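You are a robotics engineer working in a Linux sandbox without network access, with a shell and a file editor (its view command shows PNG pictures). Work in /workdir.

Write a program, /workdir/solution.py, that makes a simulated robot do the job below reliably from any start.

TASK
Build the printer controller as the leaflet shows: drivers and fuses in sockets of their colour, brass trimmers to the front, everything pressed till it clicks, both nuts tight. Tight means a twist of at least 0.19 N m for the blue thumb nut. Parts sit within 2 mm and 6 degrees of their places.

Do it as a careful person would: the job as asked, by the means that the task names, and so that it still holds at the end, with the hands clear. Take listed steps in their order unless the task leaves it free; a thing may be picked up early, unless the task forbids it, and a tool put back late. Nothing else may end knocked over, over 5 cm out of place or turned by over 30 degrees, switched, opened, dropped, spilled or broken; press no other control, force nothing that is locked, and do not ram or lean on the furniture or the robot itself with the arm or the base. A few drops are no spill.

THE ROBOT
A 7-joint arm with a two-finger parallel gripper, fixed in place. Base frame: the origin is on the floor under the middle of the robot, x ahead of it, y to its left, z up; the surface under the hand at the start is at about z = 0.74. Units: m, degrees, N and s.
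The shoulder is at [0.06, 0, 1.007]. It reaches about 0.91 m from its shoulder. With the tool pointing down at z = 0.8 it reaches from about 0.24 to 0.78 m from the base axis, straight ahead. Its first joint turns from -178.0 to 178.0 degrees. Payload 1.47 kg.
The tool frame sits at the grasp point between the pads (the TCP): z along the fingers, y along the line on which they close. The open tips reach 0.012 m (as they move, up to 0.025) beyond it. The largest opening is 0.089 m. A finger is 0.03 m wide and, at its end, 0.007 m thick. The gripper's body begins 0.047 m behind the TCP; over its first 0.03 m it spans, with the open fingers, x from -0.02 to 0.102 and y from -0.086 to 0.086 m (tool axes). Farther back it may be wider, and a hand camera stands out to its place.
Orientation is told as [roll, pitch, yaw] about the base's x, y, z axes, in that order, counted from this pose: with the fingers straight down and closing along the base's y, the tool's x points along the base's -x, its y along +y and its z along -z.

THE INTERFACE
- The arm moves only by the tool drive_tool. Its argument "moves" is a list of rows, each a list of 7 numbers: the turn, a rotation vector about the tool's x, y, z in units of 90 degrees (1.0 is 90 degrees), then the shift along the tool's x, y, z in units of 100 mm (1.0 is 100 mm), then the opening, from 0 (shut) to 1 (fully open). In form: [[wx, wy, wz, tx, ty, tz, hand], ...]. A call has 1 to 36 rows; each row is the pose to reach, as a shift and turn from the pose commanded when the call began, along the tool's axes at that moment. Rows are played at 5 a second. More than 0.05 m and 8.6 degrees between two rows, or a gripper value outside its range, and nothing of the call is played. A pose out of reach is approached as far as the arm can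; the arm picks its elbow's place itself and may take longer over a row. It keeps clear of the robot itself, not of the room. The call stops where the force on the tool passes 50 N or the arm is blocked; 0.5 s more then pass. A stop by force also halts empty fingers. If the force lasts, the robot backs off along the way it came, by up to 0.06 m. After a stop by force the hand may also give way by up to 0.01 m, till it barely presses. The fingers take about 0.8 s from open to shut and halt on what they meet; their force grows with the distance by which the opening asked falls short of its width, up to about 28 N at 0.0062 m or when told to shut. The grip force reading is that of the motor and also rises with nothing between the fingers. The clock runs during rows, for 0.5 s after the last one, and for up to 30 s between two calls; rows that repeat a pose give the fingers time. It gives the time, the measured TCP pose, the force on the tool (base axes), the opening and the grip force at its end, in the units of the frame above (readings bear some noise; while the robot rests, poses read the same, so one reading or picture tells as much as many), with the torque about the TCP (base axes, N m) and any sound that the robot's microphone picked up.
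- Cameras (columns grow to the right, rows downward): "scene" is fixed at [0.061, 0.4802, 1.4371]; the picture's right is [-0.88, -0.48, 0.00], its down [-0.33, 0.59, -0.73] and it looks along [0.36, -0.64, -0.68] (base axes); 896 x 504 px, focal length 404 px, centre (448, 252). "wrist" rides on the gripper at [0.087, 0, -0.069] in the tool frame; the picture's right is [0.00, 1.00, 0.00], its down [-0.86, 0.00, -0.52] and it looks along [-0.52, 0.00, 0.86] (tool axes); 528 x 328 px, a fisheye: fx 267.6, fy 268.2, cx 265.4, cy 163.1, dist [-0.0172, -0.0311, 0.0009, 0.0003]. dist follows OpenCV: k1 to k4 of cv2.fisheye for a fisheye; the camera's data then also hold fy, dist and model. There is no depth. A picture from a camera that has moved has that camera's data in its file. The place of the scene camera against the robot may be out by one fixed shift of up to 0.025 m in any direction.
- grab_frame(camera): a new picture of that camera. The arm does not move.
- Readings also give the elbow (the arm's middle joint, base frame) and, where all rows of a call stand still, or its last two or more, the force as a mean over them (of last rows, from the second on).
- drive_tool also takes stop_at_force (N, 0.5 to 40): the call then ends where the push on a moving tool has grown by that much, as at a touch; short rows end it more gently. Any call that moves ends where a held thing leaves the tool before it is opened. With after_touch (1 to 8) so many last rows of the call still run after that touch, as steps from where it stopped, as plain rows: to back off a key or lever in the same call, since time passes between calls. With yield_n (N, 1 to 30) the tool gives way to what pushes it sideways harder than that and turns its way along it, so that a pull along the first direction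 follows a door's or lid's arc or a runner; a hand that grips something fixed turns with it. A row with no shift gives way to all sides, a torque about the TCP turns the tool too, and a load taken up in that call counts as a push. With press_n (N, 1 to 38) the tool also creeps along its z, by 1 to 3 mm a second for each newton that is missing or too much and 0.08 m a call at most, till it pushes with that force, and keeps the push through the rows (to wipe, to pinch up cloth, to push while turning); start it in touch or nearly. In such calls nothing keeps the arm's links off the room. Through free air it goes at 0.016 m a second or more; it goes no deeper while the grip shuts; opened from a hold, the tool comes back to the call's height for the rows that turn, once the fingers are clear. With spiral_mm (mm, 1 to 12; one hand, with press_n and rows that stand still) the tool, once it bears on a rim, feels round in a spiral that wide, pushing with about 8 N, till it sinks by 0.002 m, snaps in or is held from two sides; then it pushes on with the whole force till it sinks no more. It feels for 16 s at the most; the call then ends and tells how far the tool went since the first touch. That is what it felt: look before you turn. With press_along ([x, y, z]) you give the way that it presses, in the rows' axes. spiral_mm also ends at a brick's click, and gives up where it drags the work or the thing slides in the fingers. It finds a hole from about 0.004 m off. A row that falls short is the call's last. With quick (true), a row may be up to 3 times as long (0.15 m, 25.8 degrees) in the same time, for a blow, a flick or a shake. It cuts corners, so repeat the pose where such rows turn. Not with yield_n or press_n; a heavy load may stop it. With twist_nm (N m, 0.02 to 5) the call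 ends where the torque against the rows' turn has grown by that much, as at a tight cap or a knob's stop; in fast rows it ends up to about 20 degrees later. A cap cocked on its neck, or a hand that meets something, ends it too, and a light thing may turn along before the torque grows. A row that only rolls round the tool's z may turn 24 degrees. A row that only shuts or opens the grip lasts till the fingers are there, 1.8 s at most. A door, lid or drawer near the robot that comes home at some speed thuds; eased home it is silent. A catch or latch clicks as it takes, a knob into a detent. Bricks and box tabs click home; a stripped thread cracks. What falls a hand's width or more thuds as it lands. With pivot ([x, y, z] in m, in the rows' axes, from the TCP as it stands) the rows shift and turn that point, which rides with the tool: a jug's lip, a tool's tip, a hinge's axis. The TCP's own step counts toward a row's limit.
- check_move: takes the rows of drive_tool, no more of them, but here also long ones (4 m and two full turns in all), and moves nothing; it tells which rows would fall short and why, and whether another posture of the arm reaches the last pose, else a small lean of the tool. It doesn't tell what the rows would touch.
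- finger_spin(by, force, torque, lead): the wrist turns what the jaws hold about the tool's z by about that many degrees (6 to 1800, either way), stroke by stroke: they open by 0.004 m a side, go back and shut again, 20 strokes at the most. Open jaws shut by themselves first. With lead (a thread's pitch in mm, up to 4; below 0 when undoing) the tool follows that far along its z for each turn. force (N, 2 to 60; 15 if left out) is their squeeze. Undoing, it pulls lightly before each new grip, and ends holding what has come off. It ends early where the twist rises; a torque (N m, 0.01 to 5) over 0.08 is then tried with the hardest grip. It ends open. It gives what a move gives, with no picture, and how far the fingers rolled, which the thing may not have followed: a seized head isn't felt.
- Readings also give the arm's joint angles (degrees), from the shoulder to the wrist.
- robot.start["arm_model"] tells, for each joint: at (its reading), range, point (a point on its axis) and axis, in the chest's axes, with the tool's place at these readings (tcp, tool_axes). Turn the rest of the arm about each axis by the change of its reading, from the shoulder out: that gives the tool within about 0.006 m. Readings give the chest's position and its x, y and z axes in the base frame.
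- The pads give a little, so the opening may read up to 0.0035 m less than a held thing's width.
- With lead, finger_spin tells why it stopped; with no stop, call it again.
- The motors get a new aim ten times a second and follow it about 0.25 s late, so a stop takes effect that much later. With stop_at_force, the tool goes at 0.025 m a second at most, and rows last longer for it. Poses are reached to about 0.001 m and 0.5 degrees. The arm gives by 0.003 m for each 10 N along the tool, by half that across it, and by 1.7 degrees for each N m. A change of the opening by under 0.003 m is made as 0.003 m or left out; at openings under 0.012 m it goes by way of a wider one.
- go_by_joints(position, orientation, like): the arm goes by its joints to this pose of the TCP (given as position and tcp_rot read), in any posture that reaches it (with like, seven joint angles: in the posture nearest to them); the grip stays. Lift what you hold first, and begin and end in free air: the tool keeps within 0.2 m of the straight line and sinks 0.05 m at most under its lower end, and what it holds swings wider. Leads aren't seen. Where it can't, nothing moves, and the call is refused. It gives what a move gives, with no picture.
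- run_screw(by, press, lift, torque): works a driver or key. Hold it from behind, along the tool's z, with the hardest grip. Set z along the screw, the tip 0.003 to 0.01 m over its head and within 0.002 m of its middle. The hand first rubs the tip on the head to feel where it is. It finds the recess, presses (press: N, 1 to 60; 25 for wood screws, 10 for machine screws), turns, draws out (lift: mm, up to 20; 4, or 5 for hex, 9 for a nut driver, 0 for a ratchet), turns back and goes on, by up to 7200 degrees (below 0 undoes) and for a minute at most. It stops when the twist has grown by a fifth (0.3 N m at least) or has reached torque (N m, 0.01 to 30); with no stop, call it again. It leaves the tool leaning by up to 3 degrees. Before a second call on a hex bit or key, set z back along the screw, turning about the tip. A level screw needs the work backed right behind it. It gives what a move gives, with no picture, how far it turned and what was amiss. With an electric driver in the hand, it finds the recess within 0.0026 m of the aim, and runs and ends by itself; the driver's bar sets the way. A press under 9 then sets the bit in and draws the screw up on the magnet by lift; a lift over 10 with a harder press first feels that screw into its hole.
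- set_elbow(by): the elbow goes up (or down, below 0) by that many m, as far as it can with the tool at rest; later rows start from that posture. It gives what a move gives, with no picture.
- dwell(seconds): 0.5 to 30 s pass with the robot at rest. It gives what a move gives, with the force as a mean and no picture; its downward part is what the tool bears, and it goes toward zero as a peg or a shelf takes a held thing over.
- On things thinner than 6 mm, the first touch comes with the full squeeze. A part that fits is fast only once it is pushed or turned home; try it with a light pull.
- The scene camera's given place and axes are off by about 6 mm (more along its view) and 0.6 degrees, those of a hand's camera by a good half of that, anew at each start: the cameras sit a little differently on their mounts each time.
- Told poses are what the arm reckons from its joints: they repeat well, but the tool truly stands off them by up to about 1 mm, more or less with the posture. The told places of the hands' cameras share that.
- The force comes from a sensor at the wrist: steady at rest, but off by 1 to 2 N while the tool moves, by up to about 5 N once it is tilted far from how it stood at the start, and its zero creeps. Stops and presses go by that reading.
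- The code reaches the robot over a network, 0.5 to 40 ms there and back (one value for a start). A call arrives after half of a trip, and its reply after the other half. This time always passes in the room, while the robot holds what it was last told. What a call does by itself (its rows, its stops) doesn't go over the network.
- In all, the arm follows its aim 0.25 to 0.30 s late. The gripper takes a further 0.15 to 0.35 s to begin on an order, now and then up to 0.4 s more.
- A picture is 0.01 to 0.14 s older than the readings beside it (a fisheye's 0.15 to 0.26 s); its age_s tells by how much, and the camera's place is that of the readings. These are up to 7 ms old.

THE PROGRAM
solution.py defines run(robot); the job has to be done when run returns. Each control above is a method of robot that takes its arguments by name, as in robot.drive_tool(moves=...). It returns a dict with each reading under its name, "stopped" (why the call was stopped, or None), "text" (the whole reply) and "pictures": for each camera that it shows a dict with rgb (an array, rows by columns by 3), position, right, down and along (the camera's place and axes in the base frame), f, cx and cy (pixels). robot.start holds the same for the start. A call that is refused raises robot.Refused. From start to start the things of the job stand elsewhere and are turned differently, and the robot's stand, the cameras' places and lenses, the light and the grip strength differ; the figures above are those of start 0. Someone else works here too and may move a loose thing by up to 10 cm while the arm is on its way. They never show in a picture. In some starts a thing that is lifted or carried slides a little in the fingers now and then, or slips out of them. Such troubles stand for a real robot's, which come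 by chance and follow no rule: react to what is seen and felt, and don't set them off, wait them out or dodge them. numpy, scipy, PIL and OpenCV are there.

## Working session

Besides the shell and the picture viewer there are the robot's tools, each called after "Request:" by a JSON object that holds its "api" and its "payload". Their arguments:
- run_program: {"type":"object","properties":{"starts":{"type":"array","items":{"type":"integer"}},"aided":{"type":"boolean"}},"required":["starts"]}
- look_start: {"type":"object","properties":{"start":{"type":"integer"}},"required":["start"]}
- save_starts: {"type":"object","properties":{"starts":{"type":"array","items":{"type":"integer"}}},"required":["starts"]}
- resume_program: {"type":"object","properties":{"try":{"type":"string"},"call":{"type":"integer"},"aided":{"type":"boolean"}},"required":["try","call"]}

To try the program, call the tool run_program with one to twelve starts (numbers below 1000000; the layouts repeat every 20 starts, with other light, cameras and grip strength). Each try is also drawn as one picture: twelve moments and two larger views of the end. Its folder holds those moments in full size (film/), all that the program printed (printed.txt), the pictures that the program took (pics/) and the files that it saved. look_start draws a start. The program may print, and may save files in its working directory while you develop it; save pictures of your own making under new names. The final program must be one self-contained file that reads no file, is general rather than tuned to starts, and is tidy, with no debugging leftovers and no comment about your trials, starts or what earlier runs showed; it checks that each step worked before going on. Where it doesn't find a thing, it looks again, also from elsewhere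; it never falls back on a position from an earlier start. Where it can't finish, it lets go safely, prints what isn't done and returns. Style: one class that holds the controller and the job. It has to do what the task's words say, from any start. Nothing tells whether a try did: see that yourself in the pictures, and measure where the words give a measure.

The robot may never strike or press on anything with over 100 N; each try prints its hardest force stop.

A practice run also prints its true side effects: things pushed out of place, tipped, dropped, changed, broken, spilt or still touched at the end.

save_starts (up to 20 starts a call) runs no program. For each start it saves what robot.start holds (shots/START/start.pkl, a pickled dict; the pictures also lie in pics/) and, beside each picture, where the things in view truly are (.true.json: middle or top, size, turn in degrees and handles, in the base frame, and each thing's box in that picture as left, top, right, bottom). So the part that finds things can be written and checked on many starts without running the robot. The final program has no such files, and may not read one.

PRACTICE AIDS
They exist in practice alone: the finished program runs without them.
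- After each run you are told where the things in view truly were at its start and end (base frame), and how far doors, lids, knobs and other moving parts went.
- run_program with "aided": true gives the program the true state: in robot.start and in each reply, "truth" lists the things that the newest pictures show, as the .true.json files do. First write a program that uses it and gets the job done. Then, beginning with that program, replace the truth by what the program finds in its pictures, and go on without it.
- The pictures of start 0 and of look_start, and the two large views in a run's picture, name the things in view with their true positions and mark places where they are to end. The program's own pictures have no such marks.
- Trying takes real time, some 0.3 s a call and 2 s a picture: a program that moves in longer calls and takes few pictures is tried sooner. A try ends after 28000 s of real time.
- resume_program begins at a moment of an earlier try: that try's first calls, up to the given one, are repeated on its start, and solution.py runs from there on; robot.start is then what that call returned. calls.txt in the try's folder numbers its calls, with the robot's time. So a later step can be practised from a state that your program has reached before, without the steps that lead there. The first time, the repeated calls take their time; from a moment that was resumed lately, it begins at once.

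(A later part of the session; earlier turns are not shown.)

Request:
{"api": "run_program", "payload": {"starts": [280,283,284,286,289,291,294,297,298,299,302,313]}}

```text
start 280: the program ran to its end; ended at 2768 s after 1707 calls; force stops 0; side effects: none; picture: runs/060_start280/film.png
truly, at the start (base frame, m): controller cover middle [0.545, 0.011, 0.756], turned -92.0 degrees; controller board middle [0.279, 0.102, 0.757], turned -88.0 degrees; red stepper driver middle [0.311, -0.287, 0.746], turned -70.0 degrees; green stepper driver middle [0.274, -0.049, 0.746], turned -100.0 degrees; purple stepper driver middle [0.239, -0.215, 0.746], turned 168.0 degrees; white stepper driver middle [0.336, -0.143, 0.746], turned -100.0 degrees; blue stepper driver middle [0.279, -0.13, 0.746], turned -49.0 degrees; small heat sink middle [0.49, -0.131, 0.746], turned 117.0 degrees; small heat sink middle [0.574, -0.206, 0.746], turned 21.0 degrees; small heat sink middle [0.484, 0.078, 0.746], turned -46.0 degrees; small heat sink middle [0.279, -0.083, 0.746], turned 38.0 degrees; small heat sink middle [0.365, 0.045, 0.746], turned -71.0 degrees; radio module middle [0.221, -0.07, 0.747], turned -20.0 degrees; red fuse middle [0.425, 0.18, 0.755], turned -90.0 degrees; yellow fuse middle [0.381, 0.18, 0.755], turned -90.0 degrees; green terminal block middle [0.444, 0.108, 0.747], turned 69.0 degrees
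truly, at the end (base frame, m): controller cover middle [0.423, -0.024, 0.788], turned -90.0 degrees; controller board middle [0.423, -0.025, 0.756], turned -90.0 degrees; red stepper driver middle [0.437, 0.043, 0.761], turned -89.0 degrees; green stepper driver middle [0.437, 0.009, 0.761], turned -90.0 degrees; purple stepper driver middle [0.438, -0.025, 0.761], turned -89.0 degrees; white stepper driver middle [0.438, -0.059, 0.761], turned -90.0 degrees; blue stepper driver middle [0.438, -0.093, 0.761], turned -90.0 degrees; cover fan middle [0.423, -0.024, 0.793], turned 91.0 degrees; blue thumb nut middle [0.423, 0.084, 0.794], turned -81.0 degrees; blue thumb nut middle [0.423, -0.133, 0.794], turned -78.0 degrees; cover rest middle [0.545, 0.011, 0.746], turned -92.0 degrees; bed glue tube middle [0.338, -0.36, 0.782], turned -90.0 degrees; leaflet middle [0.725, -0.113, 0.873], turned -87.0 degrees; sensor case middle [0.266, -0.36, 0.764], turned -90.0 degrees; white tray middle [0.483, -0.4, 0.751], turned -90.0 degrees; circuit board rest middle [0.279, 0.102, 0.746], turned -88.0 degrees
terminal block: it is no longer where it was
terminal block: a finger met something
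The controller is built.

start 283: the program ran to its end; ended at 2369 s after 1487 calls; force stops 0; side effects: none; picture: runs/060_start283/film.png
truly, at the start (base frame, m): controller cover middle [0.479, 0.51, 0.756], turned -45.0 degrees; controller board middle [0.192, 0.389, 0.757], turned -48.0 degrees; red stepper driver middle [0.532, 0.226, 0.746], turned -28.0 degrees; green stepper driver middle [0.296, 0.292, 0.746], turned -47.0 degrees; purple stepper driver middle [0.443, 0.124, 0.746], turned -31.0 degrees; white stepper driver middle [0.396, 0.313, 0.746], turned -65.0 degrees; blue stepper driver middle [0.369, 0.254, 0.746], turned -51.0 degrees; small heat sink middle [0.454, 0.449, 0.746], turned -3.0 degrees; small heat sink middle [0.526, 0.332, 0.746], turned 140.0 degrees; small heat sink middle [0.554, 0.383, 0.746], turned 107.0 degrees; small heat sink middle [0.596, 0.329, 0.746], turned -67.0 degrees; small heat sink middle [0.271, 0.238, 0.746], turned -176.0 degrees; radio module middle [0.366, 0.516, 0.747], turned 69.0 degrees; red fuse middle [0.244, 0.569, 0.755], turned -45.0 degrees; yellow fuse middle [0.213, 0.538, 0.755], turned -45.0 degrees; green terminal block middle [0.249, 0.462, 0.745], turned -30.0 degrees
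truly, at the end (base frame, m): controller cover middle [0.387, 0.422, 0.788], turned 135.0 degrees; controller board middle [0.387, 0.423, 0.756], turned -45.0 degrees; red stepper driver middle [0.35, 0.481, 0.761], turned -45.0 degrees; green stepper driver middle [0.374, 0.457, 0.761], turned -45.0 degrees; purple stepper driver middle [0.398, 0.433, 0.761], turned -45.0 degrees; white stepper driver middle [0.422, 0.409, 0.761], turned -45.0 degrees; blue stepper driver middle [0.446, 0.385, 0.761], turned -45.0 degrees; radio module middle [0.375, 0.41, 0.761], turned 135.0 degrees; red fuse middle [0.348, 0.437, 0.763], turned -45.0 degrees; yellow fuse middle [0.401, 0.384, 0.763], turned -45.0 degrees; green terminal block middle [0.427, 0.358, 0.764], turned 135.0 degrees; green terminal block middle [0.322, 0.462, 0.764], turned -45.0 degrees; cover fan middle [0.387, 0.422, 0.793], turned 45.0 degrees; blue thumb nut middle [0.464, 0.346, 0.794], turned -21.0 degrees; blue thumb nut middle [0.311, 0.5, 0.794], turned -92.0 degrees; cover rest middle [0.479, 0.51, 0.746], turned -45.0 degrees
The controller is built.

start 284: the program ran to its end; ended at 2547 s after 1574 calls; force stops 0; side effects: none; picture: runs/060_start284/film.png
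truly, at the start (base frame, m): controller cover middle [0.422, 0.556, 0.756], turned -50.0 degrees; controller board middle [0.152, 0.459, 0.757], turned -42.0 degrees; red stepper driver middle [0.438, 0.203, 0.746], turned -17.0 degrees; green stepper driver middle [0.384, 0.291, 0.746], turned 88.0 degrees; purple stepper driver middle [0.403, 0.144, 0.746], turned -31.0 degrees; white stepper driver middle [0.422, 0.272, 0.746], turned -78.0 degrees; blue stepper driver middle [0.241, 0.298, 0.746], turned -48.0 degrees; small heat sink middle [0.256, 0.377, 0.746], turned 3.0 degrees; small heat sink middle [0.283, 0.59, 0.746], turned 30.0 degrees; small heat sink middle [0.43, 0.455, 0.746], turned -33.0 degrees; small heat sink middle [0.511, 0.302, 0.746], turned -23.0 degrees; small heat sink middle [0.425, 0.319, 0.746], turned 44.0 degrees; radio module middle [0.666, 0.428, 0.747], turned 120.0 degrees; red fuse middle [0.207, 0.626, 0.747], turned 166.0 degrees; yellow fuse middle [0.177, 0.573, 0.755], turned -45.0 degrees; green terminal block middle [0.287, 0.423, 0.745], turned -100.0 degrees
truly, at the end (base frame, m): controller cover middle [0.352, 0.457, 0.788], turned 135.0 degrees; controller board middle [0.352, 0.458, 0.756], turned -45.0 degrees; cover fan middle [0.352, 0.457, 0.793], turned -45.0 degrees; blue thumb nut middle [0.275, 0.535, 0.794], turned 17.0 degrees; blue thumb nut middle [0.429, 0.381, 0.794], turned -72.0 degrees; cover rest middle [0.422, 0.556, 0.746], turned -50.0 degrees; bed glue tube middle [0.529, 0.161, 0.782], turned -45.0 degrees; white tray middle [0.66, 0.235, 0.751], turned -45.0 degrees; circuit board rest middle [0.152, 0.459, 0.746], turned -42.0 degrees; leaflet middle [0.55, 0.688, 0.873],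 turned -54.0 degrees; rod oil bottle middle [0.585, 0.105, 0.784], turned -45.0 degrees
terminal block: it slipped out of the fingers
terminal block: it is no longer where it was
The controller is built.

start 286: the program ran to its end; ended at 2251 s after 1366 calls; force stops 0; side effects: none; picture: runs/060_start286/film.png
truly, at the start (base frame, m): controller cover middle [0.448, 0.515, 0.756], turned -48.0 degrees; controller board middle [0.193, 0.436, 0.757], turned -47.0 degrees; red stepper driver middle [0.418, 0.229, 0.746], turned -16.0 degrees; green stepper driver middle [0.281, 0.276, 0.746], turned 147.0 degrees; purple stepper driver middle [0.514, 0.222, 0.746], turned -51.0 degrees; white stepper driver middle [0.348, 0.298, 0.746], turned -25.0 degrees; blue stepper driver middle [0.342, 0.223, 0.746], turned -53.0 degrees; small heat sink middle [0.414, 0.125, 0.746], turned 83.0 degrees; small heat sink middle [0.56, 0.368, 0.746], turned -117.0 degrees; small heat sink middle [0.223, 0.322, 0.746], turned 128.0 degrees; small heat sink middle [0.402, 0.476, 0.746], turned 34.0 degrees; small heat sink middle [0.394, 0.295, 0.746], turned -132.0 degrees; radio module middle [0.24, 0.493, 0.747], turned -134.0 degrees; red fuse middle [0.235, 0.59, 0.745], turned 97.0 degrees; yellow fuse middle [0.206, 0.562, 0.745], turned 7.0 degrees; green terminal block middle [0.397, 0.748, 0.745], turned 67.0 degrees
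truly, at the end (base frame, m): controller cover middle [0.387, 0.422, 0.788], turned 135.0 degrees; controller board middle [0.387, 0.423, 0.756], turned -45.0 degrees; green stepper driver middle [0.374, 0.457, 0.761], turned -45.0 degrees; purple stepper driver middle [0.398, 0.433, 0.761], turned -45.0 degrees; white stepper driver middle [0.422, 0.409, 0.761], turned -45.0 degrees; blue stepper driver middle [0.446, 0.385, 0.761], turned -45.0 degrees; cover fan middle [0.387, 0.422, 0.793], turned 135.0 degrees; blue thumb nut middle [0.311, 0.5, 0.794], turned -25.0 degrees; blue thumb nut middle [0.464, 0.346, 0.794], turned 6.0 degrees; cover rest middle [0.448, 0.515, 0.746], turned -48.0 degrees; bed glue tube middle [0.564, 0.126, 0.782], turned -45.0 degrees; sensor case middle [0.513, 0.075, 0.764], turned -45.0 degrees; leaflet middle [0.621, 0.608, 0.873], turned -54.0 degrees; white tray middle [0.695, 0.2, 0.751], turned -45.0 degrees; circuit board rest middle [0.193, 0.436, 0.746], turned -47.0 degrees; rod oil bottle middle [0.621, 0.069, 0.784], turned -45.0 degrees
The controller is built.

start 289: the program ran to its end; ended at 3191 s after 2029 calls; force stops 0; side effects: none; picture: runs/060_start289/film.png
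truly, at the start (base frame, m): controller cover middle [0.42, 0.49, 0.756], turned -45.0 degrees; controller board middle [0.207, 0.349, 0.757], turned -45.0 degrees; red stepper driver middle [0.484, 0.177, 0.746], turned 127.0 degrees; green stepper driver middle [0.284, 0.228, 0.746], turned 113.0 degrees; purple stepper driver middle [0.508, 0.15, 0.746], turned -32.0 degrees; white stepper driver middle [0.354, 0.198, 0.746], turned -15.0 degrees; blue stepper driver middle [0.432, 0.114, 0.746], turned -63.0 degrees; small heat sink middle [0.202, 0.267, 0.746], turned -68.0 degrees; small heat sink middle [0.34, 0.315, 0.746], turned 108.0 degrees; small heat sink middle [0.35, 0.268, 0.746], turned -11.0 degrees; small heat sink middle [0.64, 0.286, 0.746], turned -15.0 degrees; small heat sink middle [0.701, 0.331, 0.746], turned -44.0 degrees; radio module middle [0.451, 0.0, 0.747], turned 142.0 degrees; red fuse middle [0.244, 0.499, 0.755], turned -45.0 degrees; yellow fuse middle [0.255, 0.431, 0.743], turned 118.0 degrees; green terminal block middle [0.366, 0.457, 0.745], turned -81.0 degrees
truly, at the end (base frame, m): controller cover middle [0.387, 0.352, 0.788], turned 135.0 degrees; controller board middle [0.387, 0.352, 0.756], turned -45.0 degrees; red stepper driver middle [0.35, 0.41, 0.761], turned -45.0 degrees; green stepper driver middle [0.374, 0.386, 0.761], turned -45.0 degrees; purple stepper driver middle [0.398, 0.362, 0.761], turned -45.0 degrees; white stepper driver middle [0.422, 0.338, 0.761], turned -45.0 degrees; blue stepper driver middle [0.446, 0.314, 0.761], turned -45.0 degrees; cover fan middle [0.387, 0.352, 0.793], turned 135.0 degrees; blue thumb nut middle [0.464, 0.275, 0.794], turned 101.0 degrees; blue thumb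 nut middle [0.311, 0.429, 0.794], turned -159.0 degrees; cover rest middle [0.422, 0.491, 0.746], turned -46.0 degrees; bed glue tube middle [0.564, 0.055, 0.782], turned -45.0 degrees; sensor case middle [0.513, 0.004, 0.764], turned -45.0 degrees; circuit board rest middle [0.207, 0.349, 0.746], turned -45.0 degrees; white tray middle [0.695, 0.129, 0.751], turned -45.0 degrees; leaflet middle [0.581, 0.569, 0.873], turned -47.0 degrees
white driver: it slipped out of the fingers
heat sink: it slipped out of the fingers
cover: it slipped out of the fingers
The controller is built.

start 291: the program ran to its end; ended at 2974 s after 1750 calls; force stops 0; side effects: none; picture: runs/060_start291/film.png
truly, at the start (base frame, m): controller cover middle [0.626, 0.004, 0.756], turned -107.0 degrees; controller board middle [0.315, 0.078, 0.757], turned -102.0 degrees; red stepper driver middle [0.352, -0.11, 0.746], turned -122.0 degrees; green stepper driver middle [0.313, -0.055, 0.746], turned -90.0 degrees; purple stepper driver middle [0.303, -0.186, 0.746], turned -70.0 degrees; white stepper driver middle [0.415, -0.159, 0.746], turned 5.0 degrees; blue stepper driver middle [0.289, -0.107, 0.746], turned -122.0 degrees; small heat sink middle [0.326, -0.317, 0.746], turned -163.0 degrees; small heat sink middle [0.429, 0.126, 0.746], turned 136.0 degrees; small heat sink middle [0.459, -0.207, 0.746], turned 0.0 degrees; small heat sink middle [0.409, 0.055, 0.746], turned 98.0 degrees; small heat sink middle [0.49, -0.186, 0.746], turned -126.0 degrees; radio module middle [0.384, -0.205, 0.747], turned 161.0 degrees; red fuse middle [0.495, 0.181, 0.745], turned -141.0 degrees; yellow fuse middle [0.446, 0.164, 0.747], turned 22.0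 degrees; green terminal block middle [0.53, 0.0, 0.745], turned 5.0 degrees
truly, at the end (base frame, m): controller cover middle [0.472, -0.025, 0.788], turned -90.0 degrees; controller board middle [0.473, -0.025, 0.756], turned -90.0 degrees; red stepper driver middle [0.487, 0.043, 0.761], turned -90.0 degrees; green stepper driver middle [0.487, 0.009, 0.761], turned -90.0 degrees; purple stepper driver middle [0.488, -0.025, 0.761], turned -90.0 degrees; white stepper driver middle [0.488, -0.059, 0.761], turned -90.0 degrees; blue stepper driver middle [0.488, -0.093, 0.761], turned -90.0 degrees; radio module middle [0.455, -0.025, 0.761], turned 90.0 degrees; cover fan middle [0.472, -0.025, 0.793], turned -180.0 degrees; blue thumb nut middle [0.473, -0.133, 0.794], turned -142.0 degrees; blue thumb nut middle [0.473, 0.084, 0.794], turned 80.0 degrees; cover rest middle [0.626, 0.004, 0.746], turned -107.0 degrees; bed glue tube middle [0.388, -0.36, 0.782], turned -90.0 degrees; circuit board rest middle [0.315, 0.078, 0.746], turned -102.0 degrees; sensor case middle [0.316, -0.36, 0.764], turned -90.0 degrees; white tray middle [0.533, -0.4, 0.751], turned -90.0 degrees
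The controller is built.

start 294: the program ran to its end; ended at 2353 s after 1411 calls; force stops 0; side effects: none; picture: runs/060_start294/film.png
truly, at the start (base frame, m): controller cover middle [0.594, 0.025, 0.756], turned -90.0 degrees; controller board middle [0.349, 0.149, 0.757], turned -88.0 degrees; red stepper driver middle [0.374, -0.166, 0.746], turned -80.0 degrees; green stepper driver middle [0.365, -0.004, 0.746], turned -82.0 degrees; purple stepper driver middle [0.281, -0.204, 0.746], turned -82.0 degrees; white stepper driver middle [0.394, -0.051, 0.746], turned -72.0 degrees; blue stepper driver middle [0.317, 0.0, 0.746], turned -92.0 degrees; small heat sink middle [0.411, -0.111, 0.746], turned -111.0 degrees; small heat sink middle [0.317, -0.147, 0.746], turned 34.0 degrees; small heat sink middle [0.5, -0.218, 0.746], turned -112.0 degrees; small heat sink middle [0.535, -0.121, 0.746], turned 62.0 degrees; small heat sink middle [0.419, -0.012, 0.746], turned -99.0 degrees; radio module middle [0.417, 0.027, 0.747], turned 96.0 degrees; red fuse middle [0.475, 0.23, 0.755], turned -90.0 degrees; yellow fuse middle [0.446, 0.239, 0.747], turned -77.0 degrees; green terminal block middle [0.52, 0.174, 0.745], turned -58.0 degrees
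truly, at the end (base frame, m): controller cover middle [0.473, 0.026, 0.788], turned 90.0 degrees; controller board middle [0.473, 0.025, 0.756], turned -90.0 degrees; red stepper driver middle [0.487, 0.093, 0.761], turned -90.0 degrees; green stepper driver middle [0.487, 0.059, 0.761], turned -90.0 degrees; purple stepper driver middle [0.488, 0.025, 0.761], turned -90.0 degrees; white stepper driver middle [0.488, -0.009, 0.761], turned -90.0 degrees; blue stepper driver middle [0.488, -0.043, 0.761], turned -90.0 degrees; cover fan middle [0.473, 0.026, 0.793], turned -180.0 degrees; blue thumb nut middle [0.473, -0.083, 0.794], turned 123.0 degrees; blue thumb nut middle [0.473, 0.134, 0.794], turned -64.0 degrees; cover rest middle [0.594, 0.025, 0.746], turned -90.0 degrees; bed glue tube middle [0.388, -0.31, 0.782], turned -90.0 degrees; circuit board rest middle [0.349, 0.149, 0.746], turned -88.0 degrees; sensor case middle [0.316, -0.31, 0.764], turned -90.0 degrees; leaflet middle [0.77, -0.004, 0.873], turned -85.0 degrees; white tray middle [0.533, -0.35, 0.751], turned -90.0 degrees
The controller is built.

start 297: the program ran to its end; ended at 2572 s after 1607 calls; force stops 0; side effects: none; picture: runs/060_start297/film.png
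truly, at the start (base frame, m): controller cover middle [0.376, 0.548, 0.756], turned -38.0 degrees; controller board middle [0.206, 0.409, 0.757], turned -46.0 degrees; red stepper driver middle [0.493, 0.183, 0.746], turned -38.0 degrees; green stepper driver middle [0.305, 0.279, 0.746], turned -34.0 degrees; purple stepper driver middle [0.414, 0.224, 0.746], turned 67.0 degrees; white stepper driver middle [0.345, 0.345, 0.746], turned -64.0 degrees; blue stepper driver middle [0.395, 0.185, 0.746], turned -79.0 degrees; small heat sink middle [0.491, 0.285, 0.746], turned -81.0 degrees; small heat sink middle [0.36, 0.249, 0.746], turned 63.0 degrees; small heat sink middle [0.297, 0.398, 0.746], turned 160.0 degrees; small heat sink middle [0.313, 0.235, 0.746], turned -179.0 degrees; radio module middle [0.505, 0.244, 0.747], turned 18.0 degrees; red fuse middle [0.244, 0.569, 0.755], turned -45.0 degrees; yellow fuse middle [0.199, 0.518, 0.744], turned 12.0 degrees; green terminal block middle [0.218, 0.303, 0.745], turned -56.0 degrees; green terminal block middle [0.283, 0.44, 0.745], turned 74.0 degrees
truly, at the end (base frame, m): controller cover middle [0.388, 0.424, 0.788], turned 135.0 degrees; controller board middle [0.387, 0.423, 0.756], turned -45.0 degrees; green terminal block middle [0.322, 0.463, 0.764], turned -45.0 degrees; green terminal block middle [0.427, 0.358, 0.764], turned 135.0 degrees; cover fan middle [0.388, 0.424, 0.793], turned -45.0 degrees; blue thumb nut middle [0.464, 0.346, 0.794], turned -51.0 degrees; blue thumb nut middle [0.311, 0.5, 0.794], turned 22.0 degrees; bed glue tube middle [0.564, 0.126, 0.782], turned -45.0 degrees; cover rest middle [0.376, 0.548, 0.746], turned -38.0 degrees; sensor case middle [0.513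, 0.075, 0.764], turned -45.0 degrees; circuit board rest middle [0.206, 0.409, 0.746], turned -46.0 degrees; white tray middle [0.695, 0.2, 0.751], turned -45.0 degrees; leaflet middle [0.591, 0.659, 0.873], turned -55.0 degrees; rod oil bottle middle [0.621, 0.069, 0.784], turned -45.0 degrees; grease pot middle [0.57, 0.018, 0.765], turned -45.0 degrees
terminal block: it slipped out of the fingers
The controller is built.

start 298: the program ran to its end; ended at 2456 s after 1534 calls; force stops 0; side effects: none; picture: runs/060_start298/film.png
truly, at the start (base frame, m): controller cover middle [0.59, -0.009, 0.756], turned -86.0 degrees; controller board middle [0.323, 0.091, 0.757], turned -84.0 degrees; red stepper driver middle [0.365, -0.223, 0.746], turned -105.0 degrees; green stepper driver middle [0.392, -0.16, 0.746], turned -104.0 degrees; purple stepper driver middle [0.384, -0.31, 0.746], turned -94.0 degrees; white stepper driver middle [0.279, -0.049, 0.746], turned -87.0 degrees; blue stepper driver middle [0.351, -0.179, 0.746], turned -114.0 degrees; small heat sink middle [0.52, -0.131, 0.746], turned 90.0 degrees; small heat sink middle [0.526, -0.086, 0.746], turned -96.0 degrees; small heat sink middle [0.333, -0.121, 0.746], turned 98.0 degrees; small heat sink middle [0.298, -0.172, 0.746], turned 176.0 degrees; small heat sink middle [0.66, -0.15, 0.746], turned 166.0 degrees; radio module middle [0.391, -0.266, 0.747], turned 131.0 degrees; red fuse middle [0.475, 0.18, 0.755], turned -90.0 degrees; yellow fuse middle [0.431, 0.18, 0.755], turned -90.0 degrees; green terminal block middle [0.391, -0.063, 0.745], turned -150.0 degrees
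truly, at the end (base frame, m): controller cover middle [0.472, -0.025, 0.788], turned -90.0 degrees; controller board middle [0.473, -0.025, 0.756], turned -90.0 degrees; red stepper driver middle [0.487, 0.043, 0.761], turned -90.0 degrees; green stepper driver middle [0.487, 0.009, 0.761], turned -90.0 degrees; purple stepper driver middle [0.488, -0.025, 0.761], turned -90.0 degrees; white stepper driver middle [0.488, -0.059, 0.761], turned -90.0 degrees; blue stepper driver middle [0.488, -0.093, 0.761], turned -90.0 degrees; radio module middle [0.455, -0.025, 0.761], turned 90.0 degrees; cover fan middle [0.472, -0.025, 0.793], turned 90.0 degrees; blue thumb nut middle [0.473, 0.084, 0.794], turned 79.0 degrees; blue thumb nut middle [0.473, -0.133, 0.794], turned 174.0 degrees; cover rest middle [0.59, -0.009, 0.746], turned -86.0 degrees; bed glue tube middle [0.388, -0.36, 0.782], turned -90.0 degrees; sensor case middle [0.316, -0.36, 0.764], turned -90.0 degrees; circuit board rest middle [0.323, 0.091, 0.746], turned -84.0 degrees; white tray middle [0.533, -0.4, 0.751], turned -90.0 degrees
The controller is built.

start 299: the program ran to its end; ended at 2672 s after 1589 calls; force stops 0; side effects: none; picture: runs/060_start299/film.png
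truly, at the start (base frame, m): controller cover middle [0.394, 0.503, 0.756], turned -47.0 degrees; controller board middle [0.209, 0.348, 0.757], turned -40.0 degrees; red stepper driver middle [0.476, 0.096, 0.746], turned -44.0 degrees; green stepper driver middle [0.382, 0.241, 0.746], turned -23.0 degrees; purple stepper driver middle [0.391, 0.108, 0.746], turned -48.0 degrees; white stepper driver middle [0.345, 0.18, 0.746], turned -51.0 degrees; blue stepper driver middle [0.456, 0.159, 0.746], turned -73.0 degrees; small heat sink middle [0.526, 0.397, 0.746], turned -30.0 degrees; small heat sink middle [0.299, 0.198, 0.746], turned -49.0 degrees; small heat sink middle [0.397, 0.163, 0.746], turned 180.0 degrees; small heat sink middle [0.402, 0.037, 0.746], turned 114.0 degrees; small heat sink middle [0.604, 0.236, 0.746], turned -173.0 degrees; radio module middle [0.269, 0.39, 0.747], turned -98.0 degrees; red fuse middle [0.267, 0.487, 0.745], turned -61.0 degrees; yellow fuse middle [0.213, 0.467, 0.755], turned -45.0 degrees; green terminal block middle [0.119, 0.33, 0.745], turned 166.0 degrees
truly, at the end (base frame, m): controller cover middle [0.388, 0.352, 0.788], turned 135.0 degrees; controller board middle [0.387, 0.352, 0.756], turned -45.0 degrees; red stepper driver middle [0.35, 0.41, 0.761], turned -45.0 degrees; green stepper driver middle [0.374, 0.386, 0.761], turned -45.0 degrees; purple stepper driver middle [0.398, 0.362, 0.761], turned -45.0 degrees; white stepper driver middle [0.422, 0.338, 0.761], turned -45.0 degrees; blue stepper driver middle [0.446, 0.314, 0.761], turned -45.0 degrees; cover fan middle [0.388, 0.352, 0.793], turned -136.0 degrees; blue thumb nut middle [0.311, 0.429, 0.794], turned 90.0 degrees;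 blue thumb nut middle [0.464, 0.275, 0.794], turned 52.0 degrees; bed glue tube middle [0.564, 0.055, 0.782], turned -45.0 degrees; cover rest middle [0.394, 0.503, 0.746], turned -47.0 degrees; leaflet middle [0.625, 0.507, 0.873], turned -41.0 degrees; circuit board rest middle [0.209, 0.348, 0.746], turned -40.0 degrees; sensor case middle [0.513, 0.004, 0.764], turned -45.0 degrees; white tray middle [0.695, 0.129, 0.751], turned -45.0 degrees
heat sink: it slipped out of the fingers
red fuse: it is no longer where it was
red fuse: it is no longer where it was
red fuse: it is no longer where it was
yellow fuse: it is no longer where it was
The controller is built.

start 302: the program ran to its end; ended at 2769 s after 1670 calls; force stops 0; side effects: none; picture: runs/060_start302/film.png
truly, at the start (base frame, m): controller cover middle [0.521, 0.096, 0.756], turned -88.0 degrees; controller board middle [0.264, 0.191, 0.757], turned -87.0 degrees; red stepper driver middle [0.268, -0.095, 0.746], turned -101.0 degrees; green stepper driver middle [0.287, 0.053, 0.746], turned -151.0 degrees; purple stepper driver middle [0.229, -0.164, 0.746], turned -80.0 degrees; white stepper driver middle [0.24, -0.009, 0.746], turned -69.0 degrees; blue stepper driver middle [0.309, -0.054, 0.746], turned -90.0 degrees; small heat sink middle [0.307, -0.123, 0.746], turned -179.0 degrees; small heat sink middle [0.528, -0.163, 0.746], turned -62.0 degrees; small heat sink middle [0.345, 0.09, 0.746], turned -159.0 degrees; small heat sink middle [0.284, -0.187, 0.746], turned 84.0 degrees; small heat sink middle [0.461, 0.054, 0.746], turned -14.0 degrees; radio module middle [0.487, -0.121, 0.747], turned -45.0 degrees; red fuse middle [0.425, 0.28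, 0.755], turned -90.0 degrees; yellow fuse middle [0.381, 0.28, 0.755], turned -90.0 degrees; green terminal block middle [0.585, 0.237, 0.745], turned 173.0 degrees
truly, at the end (base frame, m): controller cover middle [0.422, 0.076, 0.788], turned 90.0 degrees; controller board middle [0.423, 0.075, 0.756], turned -90.0 degrees; cover fan middle [0.422, 0.076, 0.793], turned 90.0 degrees; blue thumb nut middle [0.423, -0.033, 0.794], turned -106.0 degrees; blue thumb nut middle [0.423, 0.184, 0.794], turned 178.0 degrees; cover rest middle [0.521, 0.096, 0.746], turned -88.0 degrees; bed glue tube middle [0.338, -0.26, 0.782], turned -90.0 degrees; sensor case middle [0.266, -0.26, 0.764], turned -90.0 degrees; white tray middle [0.483, -0.3, 0.751], turned -90.0 degrees; circuit board rest middle [0.264, 0.191, 0.746], turned -87.0 degrees; leaflet middle [0.742, 0.025, 0.873], turned -87.0 degrees; rod oil bottle middle [0.338, -0.34, 0.784], turned -90.0 degrees; grease pot middle [0.266, -0.34, 0.765], turned -90.0 degrees
cover: it slipped out of the fingers
The controller is built.

start 313: the program ran to its end; ended at 2519 s after 1527 calls; force stops 0; side effects: none; picture: runs/060_start313/film.png
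truly, at the start (base frame, m): controller cover middle [0.557, 0.046, 0.756], turned -94.0 degrees; controller board middle [0.325, 0.064, 0.757], turned -88.0 degrees; red stepper driver middle [0.326, -0.09, 0.746], turned -123.0 degrees; green stepper driver middle [0.31, -0.135, 0.746], turned 65.0 degrees; purple stepper driver middle [0.316, -0.322, 0.746], turned -97.0 degrees; white stepper driver middle [0.251, -0.044, 0.746], turned -93.0 degrees; blue stepper driver middle [0.269, -0.141, 0.746], turned -88.0 degrees; small heat sink middle [0.235, -0.262, 0.746], turned -14.0 degrees; small heat sink middle [0.303, -0.231, 0.746], turned 85.0 degrees; small heat sink middle [0.504, -0.273, 0.746], turned 90.0 degrees; small heat sink middle [0.25, -0.2, 0.746], turned -81.0 degrees; small heat sink middle [0.268, -0.081, 0.746], turned 48.0 degrees; radio module middle [0.594, -0.204, 0.747], turned -19.0 degrees; red fuse middle [0.535, 0.197, 0.743], turned 127.0 degrees; yellow fuse middle [0.244, 0.16, 0.743], turned 37.0 degrees; green terminal block middle [0.248, 0.062, 0.745], turned -107.0 degrees
truly, at the end (base frame, m): controller cover middle [0.422, -0.025, 0.788], turned -90.0 degrees; controller board middle [0.423, -0.025, 0.756], turned -90.0 degrees; red stepper driver middle [0.438, 0.043, 0.761], turned -89.0 degrees; green stepper driver middle [0.438, 0.009, 0.761], turned -90.0 degrees; purple stepper driver middle [0.438, -0.025, 0.761], turned -90.0 degrees; white stepper driver middle [0.438, -0.059, 0.761], turned -90.0 degrees; blue stepper driver middle [0.437, -0.093, 0.761], turned -90.0 degrees; radio module middle [0.405, -0.025, 0.761], turned -90.0 degrees; cover fan middle [0.422, -0.025, 0.793], turned 90.0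 degrees; blue thumb nut middle [0.423, -0.133, 0.794], turned -143.0 degrees; blue thumb nut middle [0.423, 0.084, 0.794], turned -134.0 degrees; circuit board rest middle [0.325, 0.064, 0.746], turned -88.0 degrees; bed glue tube middle [0.338, -0.36, 0.782], turned -90.0 degrees; cover rest middle [0.557, 0.046, 0.746], turned -94.0 degrees; sensor case middle [0.266, -0.36, 0.764], turned -90.0 degrees; white tray middle [0.483, -0.4, 0.751], turned -90.0 degrees
The controller is built.
```

```bash
cd /workdir && cmp solution.py final_v3.py && md5sum solution.py && python3 proof.py 060 && ls v | head -30
```

```text
f42281ecdc7cee125fe449c9b1d47387  solution.py
a.png
b.png
s0.png
s12.png
s18.png
s6.png
w0.png
w10.png
```

View /workdir/v/a.png

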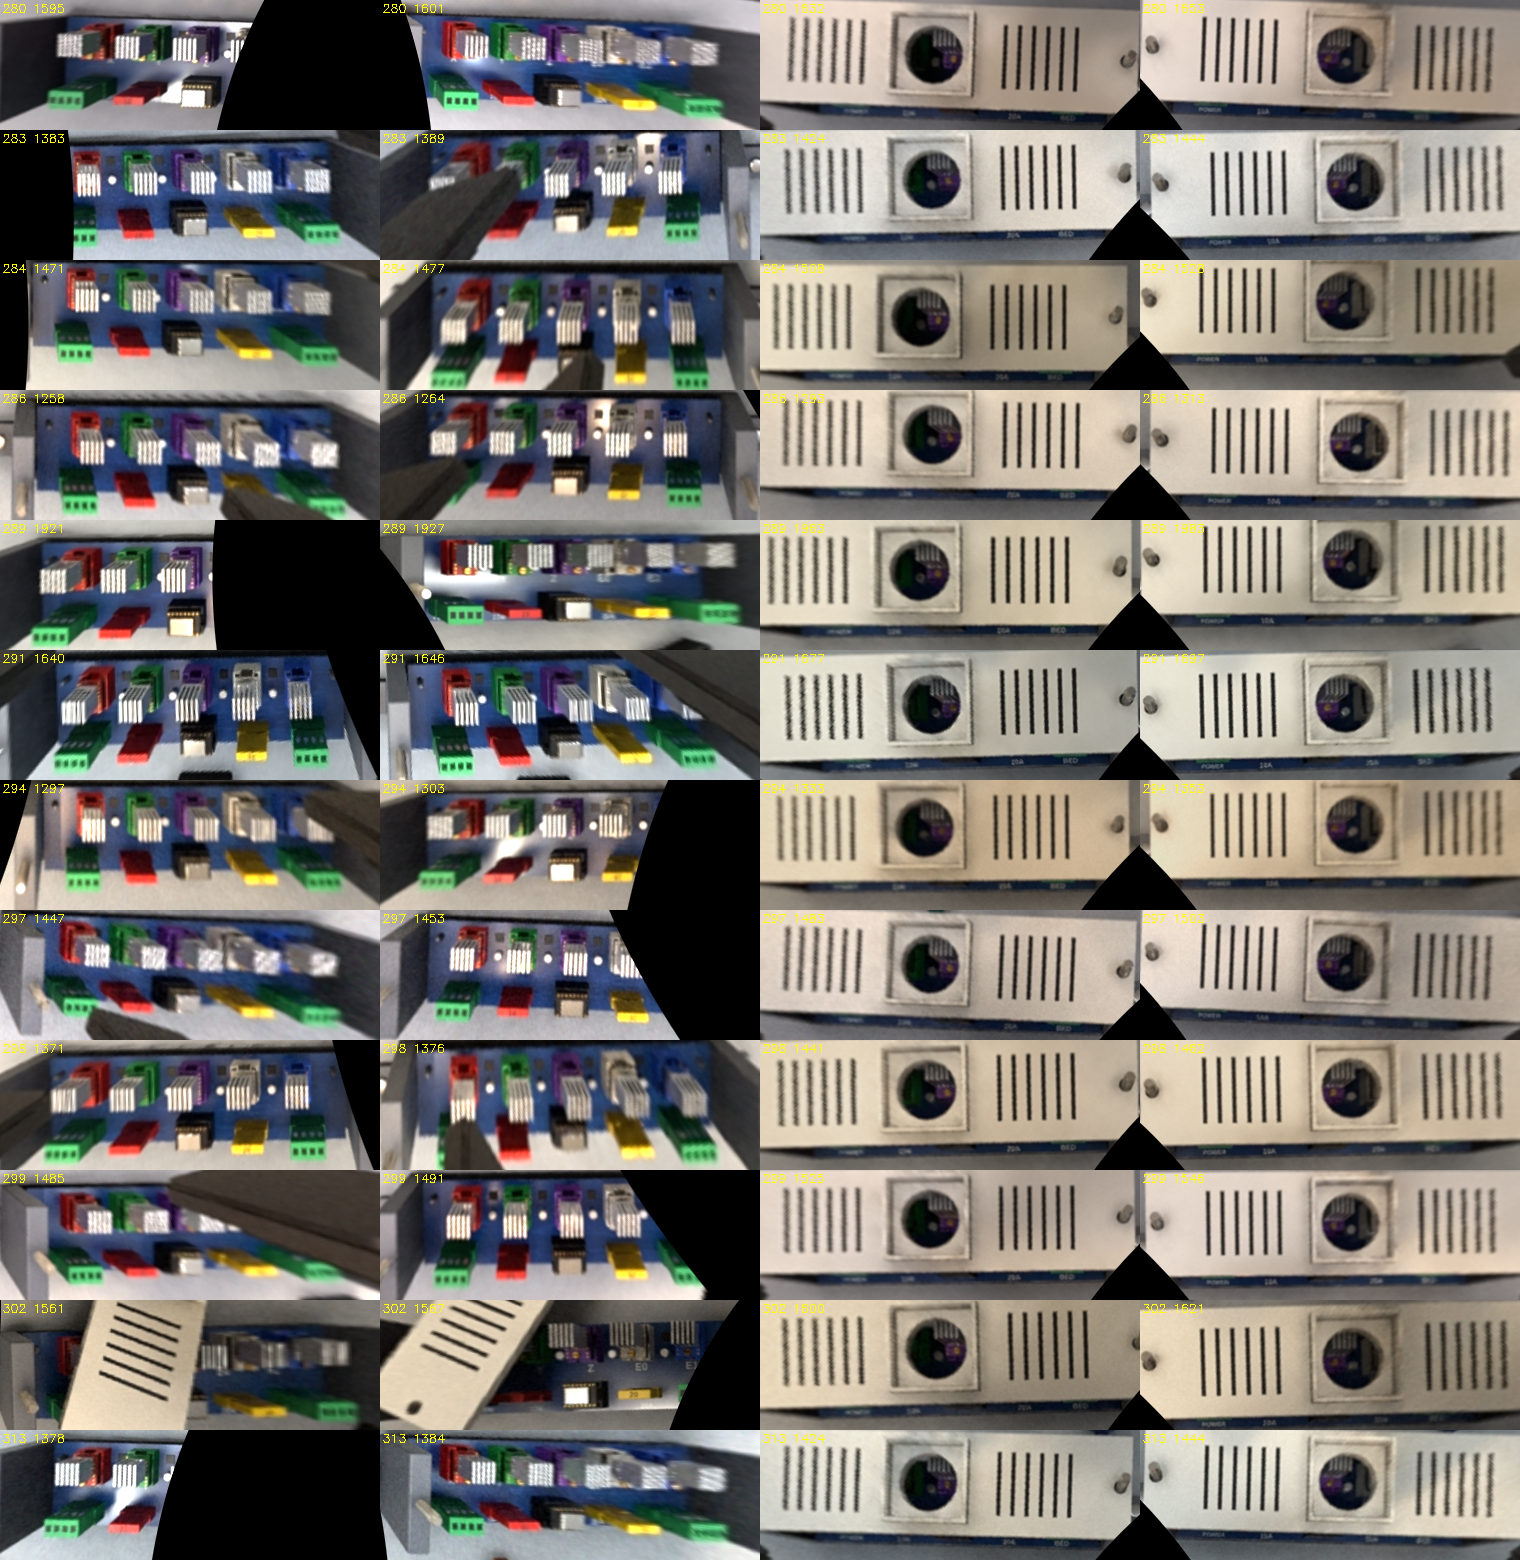

